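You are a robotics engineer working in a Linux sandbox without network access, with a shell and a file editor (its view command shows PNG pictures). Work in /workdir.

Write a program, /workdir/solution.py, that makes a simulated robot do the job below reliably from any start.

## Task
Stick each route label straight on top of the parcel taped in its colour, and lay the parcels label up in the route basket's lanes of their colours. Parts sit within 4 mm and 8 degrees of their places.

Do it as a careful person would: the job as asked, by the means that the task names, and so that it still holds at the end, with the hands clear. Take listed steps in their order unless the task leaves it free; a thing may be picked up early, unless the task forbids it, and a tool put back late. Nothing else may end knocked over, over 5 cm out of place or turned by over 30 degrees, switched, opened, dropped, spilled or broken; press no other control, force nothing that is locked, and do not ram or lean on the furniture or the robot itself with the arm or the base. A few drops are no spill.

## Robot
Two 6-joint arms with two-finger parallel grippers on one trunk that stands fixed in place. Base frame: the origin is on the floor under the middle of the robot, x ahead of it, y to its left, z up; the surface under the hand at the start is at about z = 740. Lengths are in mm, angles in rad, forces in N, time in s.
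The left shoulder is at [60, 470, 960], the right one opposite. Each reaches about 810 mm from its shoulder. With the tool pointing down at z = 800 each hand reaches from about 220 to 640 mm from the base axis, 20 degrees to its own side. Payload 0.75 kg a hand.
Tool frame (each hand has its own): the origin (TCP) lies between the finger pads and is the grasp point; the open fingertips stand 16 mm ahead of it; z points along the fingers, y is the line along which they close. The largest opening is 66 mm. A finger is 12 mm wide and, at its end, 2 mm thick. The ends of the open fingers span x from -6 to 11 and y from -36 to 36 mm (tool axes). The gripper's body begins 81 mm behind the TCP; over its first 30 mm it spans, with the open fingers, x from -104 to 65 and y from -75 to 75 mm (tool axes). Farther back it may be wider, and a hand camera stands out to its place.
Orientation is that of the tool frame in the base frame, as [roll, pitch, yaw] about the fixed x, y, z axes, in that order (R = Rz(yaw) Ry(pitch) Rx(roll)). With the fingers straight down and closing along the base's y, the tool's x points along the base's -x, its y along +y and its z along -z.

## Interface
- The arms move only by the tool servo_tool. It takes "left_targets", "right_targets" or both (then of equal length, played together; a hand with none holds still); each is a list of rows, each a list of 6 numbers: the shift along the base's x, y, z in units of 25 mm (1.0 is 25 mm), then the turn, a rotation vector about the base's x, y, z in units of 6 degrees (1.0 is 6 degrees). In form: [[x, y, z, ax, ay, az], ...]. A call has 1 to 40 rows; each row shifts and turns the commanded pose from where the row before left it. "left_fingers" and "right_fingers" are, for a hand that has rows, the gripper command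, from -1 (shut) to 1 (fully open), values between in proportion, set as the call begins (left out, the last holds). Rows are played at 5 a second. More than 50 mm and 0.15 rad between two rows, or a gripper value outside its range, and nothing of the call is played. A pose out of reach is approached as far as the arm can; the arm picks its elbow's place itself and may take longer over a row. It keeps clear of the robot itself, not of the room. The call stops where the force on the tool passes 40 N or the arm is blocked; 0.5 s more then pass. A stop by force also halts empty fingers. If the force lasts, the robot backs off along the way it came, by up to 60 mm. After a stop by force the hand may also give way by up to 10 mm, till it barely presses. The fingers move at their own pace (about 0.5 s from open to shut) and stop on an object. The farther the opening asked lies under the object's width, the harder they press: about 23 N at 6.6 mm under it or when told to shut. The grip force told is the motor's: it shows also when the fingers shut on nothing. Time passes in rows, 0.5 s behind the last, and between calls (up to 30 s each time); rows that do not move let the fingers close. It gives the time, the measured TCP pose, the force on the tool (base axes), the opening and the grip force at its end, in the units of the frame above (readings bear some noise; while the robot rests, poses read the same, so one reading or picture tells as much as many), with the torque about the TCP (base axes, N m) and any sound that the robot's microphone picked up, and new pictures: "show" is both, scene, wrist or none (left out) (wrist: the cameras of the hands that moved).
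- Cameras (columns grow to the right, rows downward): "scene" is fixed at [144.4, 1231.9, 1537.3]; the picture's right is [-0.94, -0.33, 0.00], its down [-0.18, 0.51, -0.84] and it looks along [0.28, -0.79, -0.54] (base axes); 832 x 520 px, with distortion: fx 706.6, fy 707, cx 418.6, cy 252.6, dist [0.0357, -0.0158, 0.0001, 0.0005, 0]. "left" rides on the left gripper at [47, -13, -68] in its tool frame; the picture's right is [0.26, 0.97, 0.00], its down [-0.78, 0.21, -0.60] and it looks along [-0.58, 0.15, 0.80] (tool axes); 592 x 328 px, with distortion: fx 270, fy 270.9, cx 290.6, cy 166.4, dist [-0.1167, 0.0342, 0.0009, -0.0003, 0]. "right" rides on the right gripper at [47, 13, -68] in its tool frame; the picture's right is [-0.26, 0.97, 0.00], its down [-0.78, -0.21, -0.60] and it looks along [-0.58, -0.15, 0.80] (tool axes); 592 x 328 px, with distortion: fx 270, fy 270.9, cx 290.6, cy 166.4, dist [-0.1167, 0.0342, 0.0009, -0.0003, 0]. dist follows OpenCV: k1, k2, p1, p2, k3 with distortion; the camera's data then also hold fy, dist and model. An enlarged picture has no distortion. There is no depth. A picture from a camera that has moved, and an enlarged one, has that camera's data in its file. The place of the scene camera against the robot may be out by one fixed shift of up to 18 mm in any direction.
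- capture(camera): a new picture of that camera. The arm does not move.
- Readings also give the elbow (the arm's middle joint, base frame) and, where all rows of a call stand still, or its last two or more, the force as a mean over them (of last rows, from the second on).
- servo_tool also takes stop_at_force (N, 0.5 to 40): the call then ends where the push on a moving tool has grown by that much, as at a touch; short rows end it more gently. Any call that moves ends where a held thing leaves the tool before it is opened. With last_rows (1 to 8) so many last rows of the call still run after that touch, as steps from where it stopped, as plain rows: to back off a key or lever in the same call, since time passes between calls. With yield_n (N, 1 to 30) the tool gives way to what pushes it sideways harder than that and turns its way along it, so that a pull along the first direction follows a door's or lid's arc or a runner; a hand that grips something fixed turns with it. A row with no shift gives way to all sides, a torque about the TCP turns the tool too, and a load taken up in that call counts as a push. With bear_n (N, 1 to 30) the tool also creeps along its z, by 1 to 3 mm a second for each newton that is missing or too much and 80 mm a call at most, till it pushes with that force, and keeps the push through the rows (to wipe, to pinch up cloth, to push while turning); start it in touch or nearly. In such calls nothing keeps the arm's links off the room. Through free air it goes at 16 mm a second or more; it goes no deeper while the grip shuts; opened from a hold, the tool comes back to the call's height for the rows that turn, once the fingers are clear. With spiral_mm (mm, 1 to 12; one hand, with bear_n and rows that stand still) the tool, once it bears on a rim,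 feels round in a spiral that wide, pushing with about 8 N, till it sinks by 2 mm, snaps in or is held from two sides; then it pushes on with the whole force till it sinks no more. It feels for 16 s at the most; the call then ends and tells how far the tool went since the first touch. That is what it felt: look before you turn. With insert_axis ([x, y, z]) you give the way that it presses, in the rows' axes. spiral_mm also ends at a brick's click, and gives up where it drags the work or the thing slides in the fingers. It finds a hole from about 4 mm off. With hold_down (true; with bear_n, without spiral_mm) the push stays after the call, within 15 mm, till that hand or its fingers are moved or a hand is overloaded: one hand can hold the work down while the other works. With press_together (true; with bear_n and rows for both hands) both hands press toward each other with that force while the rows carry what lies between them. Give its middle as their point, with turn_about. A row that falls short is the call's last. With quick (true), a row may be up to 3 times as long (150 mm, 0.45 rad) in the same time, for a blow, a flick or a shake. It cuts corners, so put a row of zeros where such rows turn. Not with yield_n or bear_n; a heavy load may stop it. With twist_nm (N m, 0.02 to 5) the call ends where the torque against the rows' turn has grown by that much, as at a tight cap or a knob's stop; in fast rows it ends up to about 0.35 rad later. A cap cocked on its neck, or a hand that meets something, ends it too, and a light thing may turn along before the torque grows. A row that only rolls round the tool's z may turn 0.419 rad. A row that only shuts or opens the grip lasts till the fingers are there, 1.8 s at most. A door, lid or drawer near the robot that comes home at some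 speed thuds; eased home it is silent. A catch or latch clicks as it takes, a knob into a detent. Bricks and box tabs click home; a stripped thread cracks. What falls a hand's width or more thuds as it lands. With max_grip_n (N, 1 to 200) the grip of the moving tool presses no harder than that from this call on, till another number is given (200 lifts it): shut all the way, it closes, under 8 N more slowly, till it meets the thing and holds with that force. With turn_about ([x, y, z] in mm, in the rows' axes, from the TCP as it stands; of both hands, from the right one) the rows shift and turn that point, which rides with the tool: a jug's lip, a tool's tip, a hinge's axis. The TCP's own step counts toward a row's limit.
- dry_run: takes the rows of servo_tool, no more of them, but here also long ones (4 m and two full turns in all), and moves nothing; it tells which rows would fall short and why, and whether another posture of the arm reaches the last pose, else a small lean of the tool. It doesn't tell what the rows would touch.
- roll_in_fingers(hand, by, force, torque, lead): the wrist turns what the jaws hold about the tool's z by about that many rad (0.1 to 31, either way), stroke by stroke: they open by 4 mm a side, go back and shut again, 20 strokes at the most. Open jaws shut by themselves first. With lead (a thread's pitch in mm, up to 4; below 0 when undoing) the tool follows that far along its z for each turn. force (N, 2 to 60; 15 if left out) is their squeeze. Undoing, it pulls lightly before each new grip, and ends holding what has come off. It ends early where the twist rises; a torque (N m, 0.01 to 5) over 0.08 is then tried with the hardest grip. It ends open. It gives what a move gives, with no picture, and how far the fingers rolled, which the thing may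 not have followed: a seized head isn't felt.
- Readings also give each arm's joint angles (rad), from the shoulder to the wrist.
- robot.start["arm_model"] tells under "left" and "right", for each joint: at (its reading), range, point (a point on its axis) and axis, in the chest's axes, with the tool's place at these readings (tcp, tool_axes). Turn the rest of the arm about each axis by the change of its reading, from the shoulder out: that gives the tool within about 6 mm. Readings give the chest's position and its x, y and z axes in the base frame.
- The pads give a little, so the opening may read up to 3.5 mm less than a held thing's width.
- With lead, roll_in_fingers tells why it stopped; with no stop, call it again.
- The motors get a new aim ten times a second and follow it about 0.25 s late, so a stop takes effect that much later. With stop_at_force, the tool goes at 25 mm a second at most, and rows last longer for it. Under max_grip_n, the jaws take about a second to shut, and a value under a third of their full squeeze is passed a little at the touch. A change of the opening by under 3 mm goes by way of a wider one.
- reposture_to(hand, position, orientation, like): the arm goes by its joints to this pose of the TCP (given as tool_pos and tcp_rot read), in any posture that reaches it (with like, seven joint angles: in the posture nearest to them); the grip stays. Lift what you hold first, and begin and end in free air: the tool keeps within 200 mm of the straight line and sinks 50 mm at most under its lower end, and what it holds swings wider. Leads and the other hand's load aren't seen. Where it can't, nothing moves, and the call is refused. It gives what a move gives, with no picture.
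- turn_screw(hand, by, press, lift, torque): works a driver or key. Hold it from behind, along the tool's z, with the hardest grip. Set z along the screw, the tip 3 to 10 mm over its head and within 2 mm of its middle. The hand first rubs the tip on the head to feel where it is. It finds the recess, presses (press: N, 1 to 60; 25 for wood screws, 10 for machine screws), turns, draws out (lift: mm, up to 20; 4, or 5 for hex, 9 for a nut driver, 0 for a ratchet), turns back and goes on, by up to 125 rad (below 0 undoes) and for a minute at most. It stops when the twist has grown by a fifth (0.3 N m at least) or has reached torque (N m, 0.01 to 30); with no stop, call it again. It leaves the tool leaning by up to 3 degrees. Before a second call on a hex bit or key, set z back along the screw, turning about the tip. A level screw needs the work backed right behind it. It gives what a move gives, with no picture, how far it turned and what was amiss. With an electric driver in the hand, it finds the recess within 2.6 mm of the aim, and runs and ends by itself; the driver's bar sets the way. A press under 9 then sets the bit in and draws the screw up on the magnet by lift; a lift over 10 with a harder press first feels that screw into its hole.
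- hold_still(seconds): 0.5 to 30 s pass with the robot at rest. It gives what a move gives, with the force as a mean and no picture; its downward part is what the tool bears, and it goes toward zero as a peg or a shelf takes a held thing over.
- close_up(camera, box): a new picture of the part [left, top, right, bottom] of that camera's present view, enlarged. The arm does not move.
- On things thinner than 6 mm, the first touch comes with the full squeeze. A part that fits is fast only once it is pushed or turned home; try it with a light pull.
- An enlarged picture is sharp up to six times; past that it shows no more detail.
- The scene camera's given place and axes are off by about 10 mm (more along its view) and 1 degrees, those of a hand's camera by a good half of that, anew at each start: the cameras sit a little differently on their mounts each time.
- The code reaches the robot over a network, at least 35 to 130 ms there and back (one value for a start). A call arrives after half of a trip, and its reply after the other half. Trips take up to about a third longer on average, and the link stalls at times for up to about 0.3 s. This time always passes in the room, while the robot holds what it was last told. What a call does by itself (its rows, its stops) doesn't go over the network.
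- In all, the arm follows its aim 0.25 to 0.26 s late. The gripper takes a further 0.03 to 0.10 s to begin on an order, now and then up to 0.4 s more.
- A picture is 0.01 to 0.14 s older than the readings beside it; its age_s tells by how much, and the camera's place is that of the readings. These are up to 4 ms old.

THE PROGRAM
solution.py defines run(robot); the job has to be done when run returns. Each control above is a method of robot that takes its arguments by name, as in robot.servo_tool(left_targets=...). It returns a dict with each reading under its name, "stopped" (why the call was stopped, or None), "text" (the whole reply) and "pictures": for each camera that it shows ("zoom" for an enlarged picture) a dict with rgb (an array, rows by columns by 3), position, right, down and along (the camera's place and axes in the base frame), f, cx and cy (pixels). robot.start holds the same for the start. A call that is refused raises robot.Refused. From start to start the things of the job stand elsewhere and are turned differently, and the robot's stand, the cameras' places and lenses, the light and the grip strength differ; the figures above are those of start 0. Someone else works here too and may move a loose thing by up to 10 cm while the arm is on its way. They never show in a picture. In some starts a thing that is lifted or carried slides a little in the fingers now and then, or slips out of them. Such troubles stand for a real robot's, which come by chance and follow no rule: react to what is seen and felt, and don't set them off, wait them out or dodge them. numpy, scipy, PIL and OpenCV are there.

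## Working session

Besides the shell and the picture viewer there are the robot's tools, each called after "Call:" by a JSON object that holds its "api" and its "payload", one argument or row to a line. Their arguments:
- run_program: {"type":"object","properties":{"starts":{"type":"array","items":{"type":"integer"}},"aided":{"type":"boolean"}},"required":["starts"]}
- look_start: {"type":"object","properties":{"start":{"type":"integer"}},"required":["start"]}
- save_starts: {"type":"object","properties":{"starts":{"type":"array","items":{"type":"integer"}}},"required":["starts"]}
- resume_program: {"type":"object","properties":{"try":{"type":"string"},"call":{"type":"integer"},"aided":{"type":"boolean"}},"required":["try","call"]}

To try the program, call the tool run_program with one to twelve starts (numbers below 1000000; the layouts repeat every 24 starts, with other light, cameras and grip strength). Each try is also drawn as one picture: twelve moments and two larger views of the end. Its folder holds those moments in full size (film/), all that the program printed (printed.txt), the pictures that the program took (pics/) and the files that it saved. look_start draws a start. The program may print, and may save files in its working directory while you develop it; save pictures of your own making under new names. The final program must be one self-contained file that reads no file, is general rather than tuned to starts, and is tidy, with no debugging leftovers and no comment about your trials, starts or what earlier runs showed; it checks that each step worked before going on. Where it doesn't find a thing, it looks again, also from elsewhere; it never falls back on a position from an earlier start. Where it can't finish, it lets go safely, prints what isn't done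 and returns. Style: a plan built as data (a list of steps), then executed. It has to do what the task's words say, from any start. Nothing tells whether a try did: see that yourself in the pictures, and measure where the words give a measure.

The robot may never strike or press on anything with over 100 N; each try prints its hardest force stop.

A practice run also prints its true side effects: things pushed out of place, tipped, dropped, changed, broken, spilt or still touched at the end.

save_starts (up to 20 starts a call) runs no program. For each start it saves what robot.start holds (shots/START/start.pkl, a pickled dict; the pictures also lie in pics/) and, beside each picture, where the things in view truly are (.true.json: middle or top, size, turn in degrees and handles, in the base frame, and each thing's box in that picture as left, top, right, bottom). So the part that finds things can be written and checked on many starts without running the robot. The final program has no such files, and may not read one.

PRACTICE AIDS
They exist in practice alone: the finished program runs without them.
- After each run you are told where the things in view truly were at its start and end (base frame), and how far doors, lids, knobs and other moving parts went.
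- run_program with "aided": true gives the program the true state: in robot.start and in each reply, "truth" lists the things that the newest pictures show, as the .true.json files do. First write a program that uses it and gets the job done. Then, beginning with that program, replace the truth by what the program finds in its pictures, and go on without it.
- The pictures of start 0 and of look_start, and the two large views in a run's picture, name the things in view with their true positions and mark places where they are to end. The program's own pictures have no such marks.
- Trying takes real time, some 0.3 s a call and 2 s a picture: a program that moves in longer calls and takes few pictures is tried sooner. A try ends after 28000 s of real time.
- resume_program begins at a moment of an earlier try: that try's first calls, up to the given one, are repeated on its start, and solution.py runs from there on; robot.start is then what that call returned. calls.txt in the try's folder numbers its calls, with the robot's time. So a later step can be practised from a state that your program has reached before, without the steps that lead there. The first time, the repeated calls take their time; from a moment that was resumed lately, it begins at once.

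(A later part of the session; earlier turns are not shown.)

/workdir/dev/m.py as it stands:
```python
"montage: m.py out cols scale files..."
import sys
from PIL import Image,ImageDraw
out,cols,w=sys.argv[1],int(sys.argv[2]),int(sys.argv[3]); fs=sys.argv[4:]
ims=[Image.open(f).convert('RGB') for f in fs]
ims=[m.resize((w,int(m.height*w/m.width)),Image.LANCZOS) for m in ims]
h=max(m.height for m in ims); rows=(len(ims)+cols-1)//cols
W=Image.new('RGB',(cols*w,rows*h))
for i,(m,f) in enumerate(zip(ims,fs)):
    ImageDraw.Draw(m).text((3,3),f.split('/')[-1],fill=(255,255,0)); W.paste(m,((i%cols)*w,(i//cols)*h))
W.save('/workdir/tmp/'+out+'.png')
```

Call:
{"api": "run_program", "payload": {
  "starts": [2,3,6,16,20,22],
  "aided": true
}}

```text
start 2: the program ran to its end; ended at 16 s after 14 calls; force stops 0; side effects: none; picture: runs/011_start2/film.png
truly, at the start (base frame, mm): route basket middle [561.0, 411.0, 787.0], turned 99.0 degrees; red-taped parcel middle [320.0, 277.0, 765.0], turned -62.0 degrees; red route label middle [520.0, -29.0, 815.0], turned -97.0 degrees; yellow-taped parcel middle [350.0, 611.0, 761.0], turned -23.0 degrees; yellow route label middle [499.0, -211.0, 815.0], turned -97.0 degrees; green-taped parcel middle [358.0, 72.0, 768.0], turned 112.0 degrees; green route label middle [527.0, 32.0, 815.0], turned -97.0 degrees; purple-taped parcel middle [542.0, 134.0, 763.0], turned -83.0 degrees; purple route label middle [506.0, -150.0, 815.0], turned -97.0 degrees; orange-taped parcel middle [375.0, 434.0, 766.0], turned 85.0 degrees; orange route label middle [513.0, -90.0, 815.0], turned -97.0 degrees; track roller middle [525.0, -657.0, 762.0], turned 90.0 degrees; track roller middle [525.0, -614.0,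 762.0], turned 90.0 degrees; brake roller middle [525.0, -565.0, 762.0], turned 90.0 degrees; roller rest middle [525.0, -568.0, 746.0], turned -90.0 degrees; track roller middle [525.0, -528.0, 762.0], turned 90.0 degrees
truly, at the end (base frame, mm): route basket middle [561.0, 411.0, 787.0], turned 99.0 degrees; red-taped parcel middle [320.0, 277.0, 765.0], turned -62.0 degrees; red route label middle [520.0, -29.0, 815.0], turned -97.0 degrees; yellow-taped parcel middle [350.0, 611.0, 761.0], turned -23.0 degrees; yellow route label middle [499.0, -211.0, 815.0], turned -97.0 degrees; green-taped parcel middle [358.0, 72.0, 768.0], turned 112.0 degrees; green route label middle [527.0, 32.0, 815.0], turned -97.0 degrees; purple-taped parcel middle [542.0, 134.0, 763.0], turned -83.0 degrees; purple route label middle [506.0, -150.0, 815.0], turned -97.0 degrees; orange-taped parcel middle [375.0, 434.0, 766.0], turned 85.0 degrees; orange route label middle [513.0, -90.0, 815.0], turned -97.0 degrees; track roller middle [525.0, -485.0, 762.0], turned 90.0 degrees; hand cream box middle [355.0, 730.0, 753.0], turned -5.0 degrees; track roller middle [525.0, -528.0, 762.0], turned 90.0 degrees; brake roller middle [525.0, -565.0, 762.0], turned 90.0 degrees; plaster box middle [505.0, 730.0, 751.0], turned 5.0 degrees
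 L1 c5 scene ('basket', 'dispenser', 'red', 'yellow', 'green', 'purple', 'orange') -> False err [-1.7 -4.2  6.6  0.3 -0.  -0. ] d [-1.7 -4.2  6.6  0.3 -0.  -0. ] bas:66/113 red:59/102 yel:65/113 ora:70/110
 L2 c6 scene ('dispenser', 'green', 'purple') -> False err [-0.9 -2.8  5.9  0.3  0.  -0. ] d [ 0.8  1.4 -0.7  0.   0.  -0. ] 
 L3 c7 scene ('dispenser', 'green', 'purple') -> False err [ 2.8  3.6  3.4  0.3  0.2 -0. ] d [ 3.7  6.5 -2.5 -0.   0.2 -0. ] 
 L4 c8 scene ('dispenser', 'green', 'purple') -> False err [ 3.1  5.   2.6  0.3  0.2 -0.1] d [ 0.3  1.4 -0.8  0.   0.1 -0.1] 
 L5 c10 left ('dispenser', 'green', 'purple') -> False err [13.9 40.   5.5 -0.1  1.2 -0.1] d [13.9 40.   5.5 -0.1  1.2 -0.1] gre:82/82
 L6 c12 left ('dispenser', 'purple') -> False err [13.4 39.6  4.8 -0.1  1.4 -0.1] d [-0.6 -0.5 -0.8 -0.   0.3 -0.1] 
Traceback (most recent call last):
  File "solution.py", line 997, in run
    try: job.survey()
         ~~~~~~~~~~^^
  File "solution.py", line 922, in survey
    if not self.find(*NEEDED):
           ~~~~~~~~~^^^^^^^^^
  File "solution.py", line 930, in find
    eye.travel(pointing(place, 0, -20), within=10)
    ~~~~~~~~~~^^^^^^^^^^^^^^^^^^^^^^^^^^^^^^^^^^^^
  File "solution.py", line 784, in travel
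    self.reposture(high, branch)
    ~~~~~~~~~~~~~~^^^^^^^^^^^^^^
  File "solution.py", line 792, in reposture
    raise Trouble(f"a place is out of the {self.name} hand's reach")
<run_path>.Trouble: a place is out of the left hand's reach
{'right_tool_pos', 'left_tool_pos', 'left_joint angles', 'right_grip_force', 'chest position', 'truth', 'left_ft_torque', 'right_joint angles', 'stopped', 'left_mean force', 'left_width', 'left_tcp_rot', 'text', 'right_elbow', 'time', 'right_wrist_force', 'chest axes', 'right_ft_torque', 'right_tcp_rot', "left joints allow a turn about the tool's z of", 'right_mean force', 'left_wrist_force', 'right_width', 'left_elbow', 'left_grip_force'}
left lens [ 3.   4.6 -8.1  0.3 -0.  -0.5]
right lens [ 3.  -1.8 -3.3  0.2  0.1 -0.3]
 map-truth bas(1,107,0.6) red(7,34,0.7) yel(9,42,0.6) ora(11,40,0.5) gre(16,36,1.3)

start 3: the program ran to its end; ended at 4 s after 5 calls; force stops 0; side effects: none; picture: runs/011_start3/film.png
truly, at the start (base frame, mm): route basket middle [527.0, 320.0, 787.0], turned -82.0 degrees; red-taped parcel middle [344.0, 17.0, 765.0], turned -123.0 degrees; red route label middle [469.0, -34.0, 815.0], turned -87.0 degrees; yellow-taped parcel middle [336.0, 549.0, 761.0], turned 6.0 degrees; yellow route label middle [477.0, -217.0, 815.0], turned -87.0 degrees; green-taped parcel middle [367.0, -155.0, 768.0], turned -17.0 degrees; green route label middle [466.0, 27.0, 815.0], turned -87.0 degrees; purple-taped parcel middle [361.0, 333.0, 763.0], turned -168.0 degrees; purple route label middle [474.0, -156.0, 815.0], turned -87.0 degrees; orange-taped parcel middle [353.0, 196.0, 766.0], turned -150.0 degrees; orange route label middle [472.0, -95.0, 815.0], turned -87.0 degrees; label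 dispenser middle [507.0, -94.0, 777.0], turned -87.0 degrees
truly, at the end (base frame, mm): route basket middle [527.0, 320.0, 787.0], turned -82.0 degrees; red-taped parcel middle [344.0, 17.0, 765.0], turned -123.0 degrees; red route label middle [469.0, -34.0, 815.0], turned -87.0 degrees; yellow-taped parcel middle [336.0, 549.0, 761.0], turned 6.0 degrees; yellow route label middle [477.0, -217.0, 815.0], turned -87.0 degrees; green-taped parcel middle [367.0, -155.0, 768.0], turned -17.0 degrees; green route label middle [466.0, 27.0, 815.0], turned -87.0 degrees; purple-taped parcel middle [361.0, 333.0, 763.0], turned -168.0 degrees; purple route label middle [474.0, -156.0, 815.0], turned -87.0 degrees; orange-taped parcel middle [353.0, 196.0, 766.0], turned -150.0 degrees; orange route label middle [472.0, -95.0, 815.0], turned -87.0 degrees; label dispenser middle [507.0, -94.0, 777.0], turned -87.0 degrees; track roller middle [525.0, -535.0, 762.0], turned 90.0 degrees; track roller middle [525.0, -578.0, 762.0], turned 90.0 degrees; roller rest middle [525.0, -618.0, 746.0], turned -90.0 degrees; hand cream box middle [355.0, 680.0, 753.0], turned -5.0 degrees
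 L1 c5 scene ('basket', 'dispenser', 'red', 'yellow', 'green', 'purple', 'orange') -> True err [ 2.8 -0.2  1.9  0.5  0.6 -0.2] d [ 2.8 -0.2  1.9  0.5  0.6 -0.2] bas:372/384 dis:247/277 red:110/110 yel:73/113 gre:130/130 pur:110/110 ora:88/120
{'text', 'taken', 'truth', 'stopped'}
left lens [-9.5 -3.6  6.9 -0.1 -0.1  0. ]
right lens [-3.4  0.8 -6.4 -0.2 -0.   0.5]
 map-truth bas(-7,13,0.7) dis(1,12,0.7) red(-0,9,0.8) yel(-11,12,1.0) gre(4,10,1.1) pur(-7,11,0.9) ora(-4,11,0.6)

start 6: the program ran to its end; ended at 15 s after 14 calls; force stops 0; side effects: none; picture: runs/011_start6/film.png
truly, at the start (base frame, mm): route basket middle [506.0, 315.0, 787.0], turned -94.0 degrees; red-taped parcel middle [340.0, 108.0, 765.0], turned -167.0 degrees; red route label middle [540.0, -56.0, 815.0], turned -107.0 degrees; yellow-taped parcel middle [332.0, 514.0, 761.0], turned -164.0 degrees; yellow route label middle [486.0, -230.0, 815.0], turned -107.0 degrees; green-taped parcel middle [386.0, -29.0, 768.0], turned -32.0 degrees; green route label middle [558.0, 3.0, 815.0], turned -107.0 degrees; purple-taped parcel middle [317.0, 234.0, 763.0], turned -120.0 degrees; purple route label middle [504.0, -172.0, 815.0], turned -107.0 degrees; orange-taped parcel middle [324.0, 378.0, 766.0], turned 71.0 degrees; orange route label middle [522.0, -114.0, 815.0], turned -107.0 degrees; label dispenser middle [555.0, -124.0, 777.0], turned -107.0 degrees
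truly, at the end (base frame, mm): route basket middle [506.0, 315.0, 787.0], turned -94.0 degrees; red-taped parcel middle [340.0, 108.0, 765.0], turned -167.0 degrees; yellow-taped parcel middle [332.0, 514.0, 761.0], turned -164.0 degrees; yellow route label middle [486.0, -230.0, 815.0], turned -107.0 degrees; green-taped parcel middle [386.0, -29.0, 768.0], turned -32.0 degrees; purple-taped parcel middle [317.0, 234.0, 763.0], turned -120.0 degrees; purple route label middle [504.0, -172.0, 815.0], turned -107.0 degrees; orange-taped parcel middle [324.0, 378.0, 766.0], turned 71.0 degrees; hand cream box middle [355.0, 680.0, 753.0], turned -5.0 degrees; plaster box middle [505.0, 680.0, 751.0], turned 5.0 degrees; track roller middle [525.0, -535.0, 762.0], turned 90.0 degrees; brown folding box inner wall middle [430.0, 786.0, 741.0], turned to -0.0 degrees (shut 90.0, open 0.0); label dispenser middle [555.0, -124.0, 777.0], turned -107.0 degrees; brown folding box wall top middle [430.0, 815.0, 741.0], turned to -0.0 degrees (shut 90.0, open 0.0); track roller middle [525.0, -578.0, 762.0], turned 90.0 degrees; brown folding box front wall middle [430.0, 845.0, 741.0], turned to -0.0 degrees (shut 90.0, open 0.0)
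truly, parts that move: brown folding box inner wall turns from 90 (shut) to 0 (open) degrees: -0 at the start, -0 to -0 on the way, -0 at the end; brown folding box wall top turns from 90 (shut) to 0 (open) degrees: -0 at the start, -0 to -0 on the way, -0 at the end; brown folding box front wall turns from 90 (shut) to 0 (open) degrees: -0 at the start, -0 to -0 on the way, -0 at the end
 L1 c5 scene ('basket', 'dispenser', 'red', 'yellow', 'green', 'purple', 'orange') -> False err [-0.4 -3.5  7.4  0.5  0.  -0. ] d [-0.4 -3.5  7.4  0.5  0.  -0. ] yel:96/97 ora:60/82
 L2 c6 scene ('basket', 'dispenser', 'red', 'green', 'purple') -> False err [-0.4 -3.5  7.4  0.5  0.  -0. ] d [0. 0. 0. 0. 0. 0.] 
 L3 c7 scene ('basket', 'dispenser', 'red', 'green', 'purple') -> False err [-0.9 -7.8 10.5  0.5  0.1 -0.1] d [-0.5 -4.3  3.1 -0.   0.1 -0.1] 
 L4 c8 scene ('basket', 'dispenser', 'red', 'green', 'purple') -> False err [ -1.4 -11.   13.    0.5   0.1  -0.1] d [-0.4 -3.2  2.5 -0.   0.  -0. ] 
 L5 c10 left ('basket', 'dispenser', 'red', 'green', 'purple') -> False err [-1.1 -7.1 12.  -3.3  1.4  1. ] d [-1.1 -7.1 12.  -3.3  1.4  1. ] bas:427/445 red:91/92 pur:78/84
 L6 c12 left ('dispenser', 'green') -> False err [-3.  -4.8  8.3 -3.4 -0.1  0.9] d [-2.   2.3 -3.7 -0.1 -1.5 -0.1] 
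Traceback (most recent call last):
  File "solution.py", line 997, in run
    try: job.survey()
         ~~~~~~~~~~^^
  File "solution.py", line 922, in survey
    if not self.find(*NEEDED):
           ~~~~~~~~~^^^^^^^^^
  File "solution.py", line 930, in find
    eye.travel(pointing(place, 0, -20), within=10)
    ~~~~~~~~~~^^^^^^^^^^^^^^^^^^^^^^^^^^^^^^^^^^^^
  File "solution.py", line 784, in travel
    self.reposture(high, branch)
    ~~~~~~~~~~~~~~^^^^^^^^^^^^^^
  File "solution.py", line 792, in reposture
    raise Trouble(f"a place is out of the {self.name} hand's reach")
<run_path>.Trouble: a place is out of the left hand's reach
{'left_wrist_force', 'left_ft_torque', "left joints allow a turn about the tool's z of", 'stopped', 'time', 'right_tool_pos', 'left_mean force', 'chest position', 'left_width', 'right_grip_force', 'chest axes', 'right_joint angles', 'truth', 'left_tcp_rot', 'left_tool_pos', 'right_wrist_force', 'left_elbow', 'right_width', 'left_joint angles', 'right_tcp_rot', 'right_elbow', 'right_ft_torque', 'right_mean force', 'text', 'left_grip_force'}
left lens [-7.7  2.8  9.2 -0.3 -0.1  0.4]
right lens [-0.2  3.8  0.4  0.1 -0.1 -0.3]
 map-truth yel(-5,-1,0.4) ora(-4,-2,0.5) bas(-3,0,0.9) red(-1,-4,0.8) pur(-3,-3,0.3)

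start 16: the program ran to its end; ended at 8 s after 7 calls; force stops 0; side effects: none; picture: runs/011_start16/film.png
truly, at the start (base frame, mm): route basket middle [624.0, 400.0, 787.0], turned 83.0 degrees; red-taped parcel middle [398.0, 101.0, 765.0], turned 10.0 degrees; red route label middle [539.0, -85.0, 815.0], turned -84.0 degrees; yellow-taped parcel middle [435.0, 582.0, 761.0], turned 107.0 degrees; yellow route label middle [559.0, -267.0, 815.0], turned -84.0 degrees; green-taped parcel middle [696.0, 107.0, 768.0], turned 179.0 degrees; green route label middle [533.0, -25.0, 815.0], turned -84.0 degrees; purple-taped parcel middle [344.0, 269.0, 763.0], turned 52.0 degrees; purple route label middle [553.0, -207.0, 815.0], turned -84.0 degrees; orange-taped parcel middle [359.0, 397.0, 766.0], turned 66.0 degrees; orange route label middle [546.0, -146.0, 815.0], turned -84.0 degrees; label dispenser middle [581.0, -142.0, 777.0], turned -84.0 degrees
truly, at the end (base frame, mm): route basket middle [624.0, 400.0, 787.0], turned 83.0 degrees; red-taped parcel middle [398.0, 101.0, 765.0], turned 10.0 degrees; red route label middle [539.0, -85.0, 815.0], turned -84.0 degrees; yellow-taped parcel middle [435.0, 582.0, 761.0], turned 107.0 degrees; yellow route label middle [559.0, -267.0, 815.0], turned -84.0 degrees; green-taped parcel middle [696.0, 107.0, 768.0], turned 179.0 degrees; green route label middle [533.0, -25.0, 815.0], turned -84.0 degrees; purple-taped parcel middle [344.0, 269.0, 763.0], turned 52.0 degrees; purple route label middle [553.0, -207.0, 815.0], turned -84.0 degrees; orange-taped parcel middle [359.0, 397.0, 766.0], turned 66.0 degrees; orange route label middle [546.0, -146.0, 815.0], turned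 -84.0 degrees; label dispenser middle [581.0, -142.0, 777.0], turned -84.0 degrees; track roller middle [575.0, -535.0, 762.0], turned 90.0 degrees; track roller middle [575.0, -578.0, 762.0], turned 90.0 degrees; hand cream box middle [405.0, 680.0, 753.0], turned -5.0 degrees
 L1 c5 scene ('basket', 'dispenser', 'red', 'yellow', 'green', 'purple', 'orange') -> False err [-2.3  8.9  8.1 -0.6 -0.8 -0.1] d [-2.3  8.9  8.1 -0.6 -0.8 -0.1] dis:55/193 red:98/120 yel:33/100 gre:126/130 pur:15/117 ora:33/120
 L2 c6 scene ('basket',) -> False err [-2.4  8.8  7.8 -0.6 -0.9 -0.1] d [-0.1 -0.1 -0.3  0.  -0.1 -0. ] 
 L3 c7 scene ('basket',) -> True err [-2.2  6.6  6.5 -0.5 -0.9 -0.1] d [ 0.2 -2.1 -1.2  0.   0.   0. ] bas:197/228
{'stopped', 'text', '1.78 times; it has an f, cx and cy of its own', 'truth'}
left lens [ 1.6 -4.  -7.6  0.   0.   0.1]
right lens [-12.7   2.7   2.2  -0.1  -0.1   0.4]
 map-truth dis(3,-45,-0.4) red(5,-23,-0.7) yel(8,-13,-0.3) gre(2,-3,-0.0) pur(3,-26,2.8) ora(-2,-17,2.4) bas(4,-3,-0.7)

start 20: the program ran to its end; ended at 30 s after 27 calls; force stops 0; side effects: none; picture: runs/011_start20/film.png
truly, at the start (base frame, mm): route basket middle [557.0, 294.0, 787.0], turned -95.0 degrees; red-taped parcel middle [328.0, 131.0, 765.0], turned -79.0 degrees; red route label middle [398.0, -52.0, 815.0], turned -84.0 degrees; yellow-taped parcel middle [359.0, 487.0, 761.0], turned 156.0 degrees; yellow route label middle [415.0, -234.0, 815.0], turned -84.0 degrees; green-taped parcel middle [314.0, 17.0, 768.0], turned 178.0 degrees; green route label middle [392.0, 9.0, 815.0], turned -84.0 degrees; purple-taped parcel middle [349.0, 226.0, 763.0], turned -104.0 degrees; purple route label middle [409.0, -173.0, 815.0],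 turned -84.0 degrees; orange-taped parcel middle [345.0, 360.0, 766.0], turned -100.0 degrees; orange route label middle [404.0, -112.0, 815.0], turned -84.0 degrees; label dispenser middle [438.0, -109.0, 777.0], turned -84.0 degrees
truly, at the end (base frame, mm): route basket middle [557.0, 294.0, 787.0], turned -95.0 degrees; red-taped parcel middle [328.0, 131.0, 765.0], turned -79.0 degrees; red route label middle [398.0, -52.0, 815.0], turned -84.0 degrees; yellow-taped parcel middle [359.0, 487.0, 761.0], turned 156.0 degrees; yellow route label middle [415.0, -234.0, 815.0], turned -84.0 degrees; green-taped parcel middle [314.0, 17.0, 768.0], turned 178.0 degrees; green route label middle [392.0, 9.0, 815.0], turned -84.0 degrees; purple-taped parcel middle [349.0, 226.0, 763.0], turned -104.0 degrees; purple route label middle [409.0, -173.0, 815.0], turned -84.0 degrees; orange-taped parcel middle [345.0, 360.0, 766.0], turned -100.0 degrees; orange route label middle [404.0, -112.0, 815.0], turned -84.0 degrees; label dispenser middle [438.0, -109.0, 777.0], turned -84.0 degrees; hand cream box middle [355.0, 680.0, 753.0], turned -4.0 degrees
truly, parts that move: brown folding box inner wall turns from 90 (shut) to 0 (open) degrees: -0 at the start, -0 to -0 on the way, -0 at the end
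'yellow', 'green', 'purple', 'orange') -> False err [-0.1 -2.7 14.5  0.3  0.2 -0.1] d [-0.1 -2.7 14.5  0.3  0.2 -0.1] bas:367/404 red:107/119 yel:72/113 gre:126/130 pur:90/105 ora:73/110
 L2 c6 scene ('dispenser',) -> False err [-0.1 -3.6 16.9  0.3  0.2 -0.2] d [ 0.  -0.9  2.4  0.   0.1 -0.1] 
 L3 c7 scene ('dispenser',) -> False err [ 3.2  0.7 14.2  0.3  0.4 -0.3] d [ 3.3  4.3 -2.7 -0.   0.1 -0.1] 
 L4 c8 scene ('dispenser',) -> False err [ 4.2  0.2 16.7  0.3  0.4 -0.3] d [ 1.  -0.5  2.5 -0.   0.1  0. ] 
 L5 c10 left ('dispenser',) -> False err [ 10.3 -18.2   2.2  -3.1   0.5  -0.2] d [ 10.3 -18.2   2.2  -3.1   0.5  -0.2] 
 L6 c12 left ('dispenser',) -> False err [ 15.5 -15.2   0.8  -2.6  -0.7  -0.5] d [ 5.3  3.  -1.4  0.5 -1.1 -0.3] 
 L7 c18 left ('dispenser',) -> False err [ 11.8 -16.    2.7  -3.1   1.4  -0.8] d [-3.7 -0.8  1.9 -0.5  2.1 -0.3] 
 L8 c20 left ('dispenser',) -> False err [ 12.2 -15.7   0.1  -3.    0.3  -1.1] d [ 0.3  0.3 -2.6  0.1 -1.1 -0.3] 
 L9 c23 right ('dispenser',) -> False err [  9.9 -26.8   8.    4.    4.6  -0.6] d [  9.9 -26.8   8.    4.    4.6  -0.6] 
 L10 c25 right ('dispenser',) -> False err [ -7.  -28.    4.2   1.2   0.7   1.2] d [-16.9  -1.2  -3.8  -2.8  -3.9   1.8] 
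Traceback (most recent call last):
  File "solution.py", line 997, in run
    try: job.survey()
         ~~~~~~~~~~^^
  File "solution.py", line 922, in survey
    if not self.find(*NEEDED):
           ~~~~~~~~~^^^^^^^^^
  File "solution.py", line 930, in find
    eye.travel(pointing(place, 0, -20), within=10)
    ~~~~~~~~~~^^^^^^^^^^^^^^^^^^^^^^^^^^^^^^^^^^^^
  File "solution.py", line 784, in travel
    self.reposture(high, branch)
    ~~~~~~~~~~~~~~^^^^^^^^^^^^^^
  File "solution.py", line 792, in reposture
    raise Trouble(f"a place is out of the {self.name} hand's reach")
<run_path>.Trouble: a place is out of the right hand's reach
{'time', 'right_grip_force', 'left_tcp_rot', 'right_tcp_rot', 'left_ft_torque', 'right_joint angles', 'left_wrist_force', 'truth', 'stopped', 'left_grip_force', "right joints allow a turn about the tool's z of", 'left_width', 'right_width', 'text', 'right_elbow', 'chest position', 'left_mean force', 'right_ft_torque', 'left_joint angles', 'left_elbow', 'chest axes', 'right_tool_pos', 'right_wrist_force', 'right_mean force', 'left_tool_pos'}
left lens [-5.9  4.7  5.7  0.2  0.  -0.5]
right lens [ 0.9 -0.4 -8.9  0.3 -0.1 -0.4]
 map-truth bas(13,-16,-0.7) red(9,-17,0.4) yel(13,-14,0.2) gre(9,-16,-0.4) pur(10,-15,0.1) ora(12,-15,-0.1)

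start 22: the program ran to its end; ended at 23 s after 21 calls; force stops 0; side effects: none; picture: runs/011_start22/film.png
truly, at the start (base frame, mm): route basket middle [642.0, 219.0, 787.0], turned -91.0 degrees; red-taped parcel middle [374.0, 74.0, 765.0], turned -60.0 degrees; red route label middle [545.0, -133.0, 815.0], turned -91.0 degrees; yellow-taped parcel middle [478.0, 417.0, 761.0], turned 10.0 degrees; yellow route label middle [543.0, -316.0, 815.0], turned -91.0 degrees; green-taped parcel middle [426.0, -100.0, 768.0], turned -145.0 degrees; green route label middle [546.0, -72.0, 815.0], turned -91.0 degrees; purple-taped parcel middle [406.0, 226.0, 763.0], turned 65.0 degrees; purple route label middle [544.0, -255.0, 815.0], turned -91.0 degrees; orange-taped parcel middle [356.0, 337.0, 766.0], turned -77.0 degrees; orange route label middle [544.0, -194.0, 815.0], turned -91.0 degrees; label dispenser middle [579.0, -195.0, 777.0], turned -91.0 degrees
truly, at the end (base frame, mm): route basket middle [642.0, 219.0, 787.0], turned -91.0 degrees; red-taped parcel middle [374.0, 74.0, 765.0], turned -60.0 degrees; red route label middle [545.0, -133.0, 815.0], turned -91.0 degrees; yellow-taped parcel middle [478.0, 417.0, 761.0], turned 10.0 degrees; yellow route label middle [543.0, -316.0, 815.0], turned -91.0 degrees; green-taped parcel middle [426.0, -100.0, 768.0], turned -145.0 degrees; green route label middle [546.0, -72.0, 815.0], turned -91.0 degrees; purple-taped parcel middle [406.0, 226.0, 763.0], turned 65.0 degrees; purple route label middle [544.0, -255.0, 815.0], turned -91.0 degrees; orange-taped parcel middle [356.0, 337.0, 766.0], turned -77.0 degrees; orange route label middle [544.0, -194.0, 815.0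], turned -91.0 degrees; label dispenser middle [579.0, -195.0, 777.0], turned -91.0 degrees; hand cream box middle [405.0, 630.0, 753.0], turned -5.0 degrees
truly, parts that move: brown folding box inner wall turns from 90 (shut) to 0 (open) degrees: -0 at the start, -0 to -0 on the way, -0 at the end; brown folding box wall top turns from 90 (shut) to 0 (open) degrees: -0 at the start, -0 to -0 on the way, -0 at the end
 L1 c5 scene ('basket', 'dispenser', 'red', 'yellow', 'green', 'purple', 'orange') -> False err [-0.5 -3.2  6.6  0.3  0.1 -0.1] d [-0.5 -3.2  6.6  0.3  0.1 -0.1] bas:223/304 yel:71/113 pur:73/83 ora:81/115
 L2 c6 scene ('dispenser', 'red', 'green') -> False err [-0.2 -2.9  6.6  0.4  0.1 -0. ] d [ 0.2  0.3 -0.   0.  -0.   0. ] 
 L3 c7 scene ('dispenser', 'red', 'green') -> False err [ 1.  -0.   6.5  0.3  0.2 -0.1] d [ 1.2  2.9 -0.1 -0.   0.2 -0.1] 
 L4 c8 scene ('dispenser', 'red', 'green') -> False err [ 1.4 -0.4  7.8  0.3  0.3 -0.1] d [ 0.4 -0.4  1.4 -0.   0.   0. ] 
 L5 c10 left ('dispenser', 'red', 'green') -> False err [33.8  7.7  6.9 -0.1  1.4  1.9] d [33.8  7.7  6.9 -0.1  1.4  1.9] red:37/48
 L6 c12 left ('dispenser', 'green') -> False err [36.7 10.8  5.5 -1.4  0.9  1.9] d [ 2.9  3.2 -1.4 -1.2 -0.4  0. ] 
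 L7 c14 left ('dispenser', 'green') -> False err [34.9 12.9  5.1 -0.2  2.   1.4] d [-1.8  2.1 -0.5  1.1  1.1 -0.5] gre:61/61
 L8 c16 left ('dispenser',) -> False err [35.5 10.4  3.4 -0.5  1.6  1.2] d [ 0.6 -2.5 -1.6 -0.3 -0.4 -0.2] 
 L9 c19 right ('dispenser',) -> False err [0. 0. 0. 0. 0. 0.] d [0. 0. 0. 0. 0. 0.] 
 L10 c21 right ('dispenser',) -> True err [31.6  0.1  8.1 -0.6  2.3 -0.6] d [31.6  0.1  8.1 -0.6  2.3 -0.6] dis:181/259
{'stopped', 'text', 'taken', 'truth'}
left lens [-8.9  1.3  6.3 -0.2 -0.1  0.3]
right lens [-0.1  3.8  1.9  0.4  0.1 -0.6]
 map-truth bas(33,7,-1.1) yel(35,10,-0.1) pur(32,10,-0.7) ora(33,10,-0.2) red(16,-1,-0.9) gre(31,6,-0.4) dis(32,3,0.1)
```

```bash
cd /workdir/runs; python3 ../dev/m.py a 3 640 011_start2/L001* 011_start2/L002* 011_start2/L005* 011_start16/L001* 011_start20/L002* 011_start20/L009* 011_start20/L010* 011_start6/L001* 011_start22/L005*
```

```text
(no output)
```

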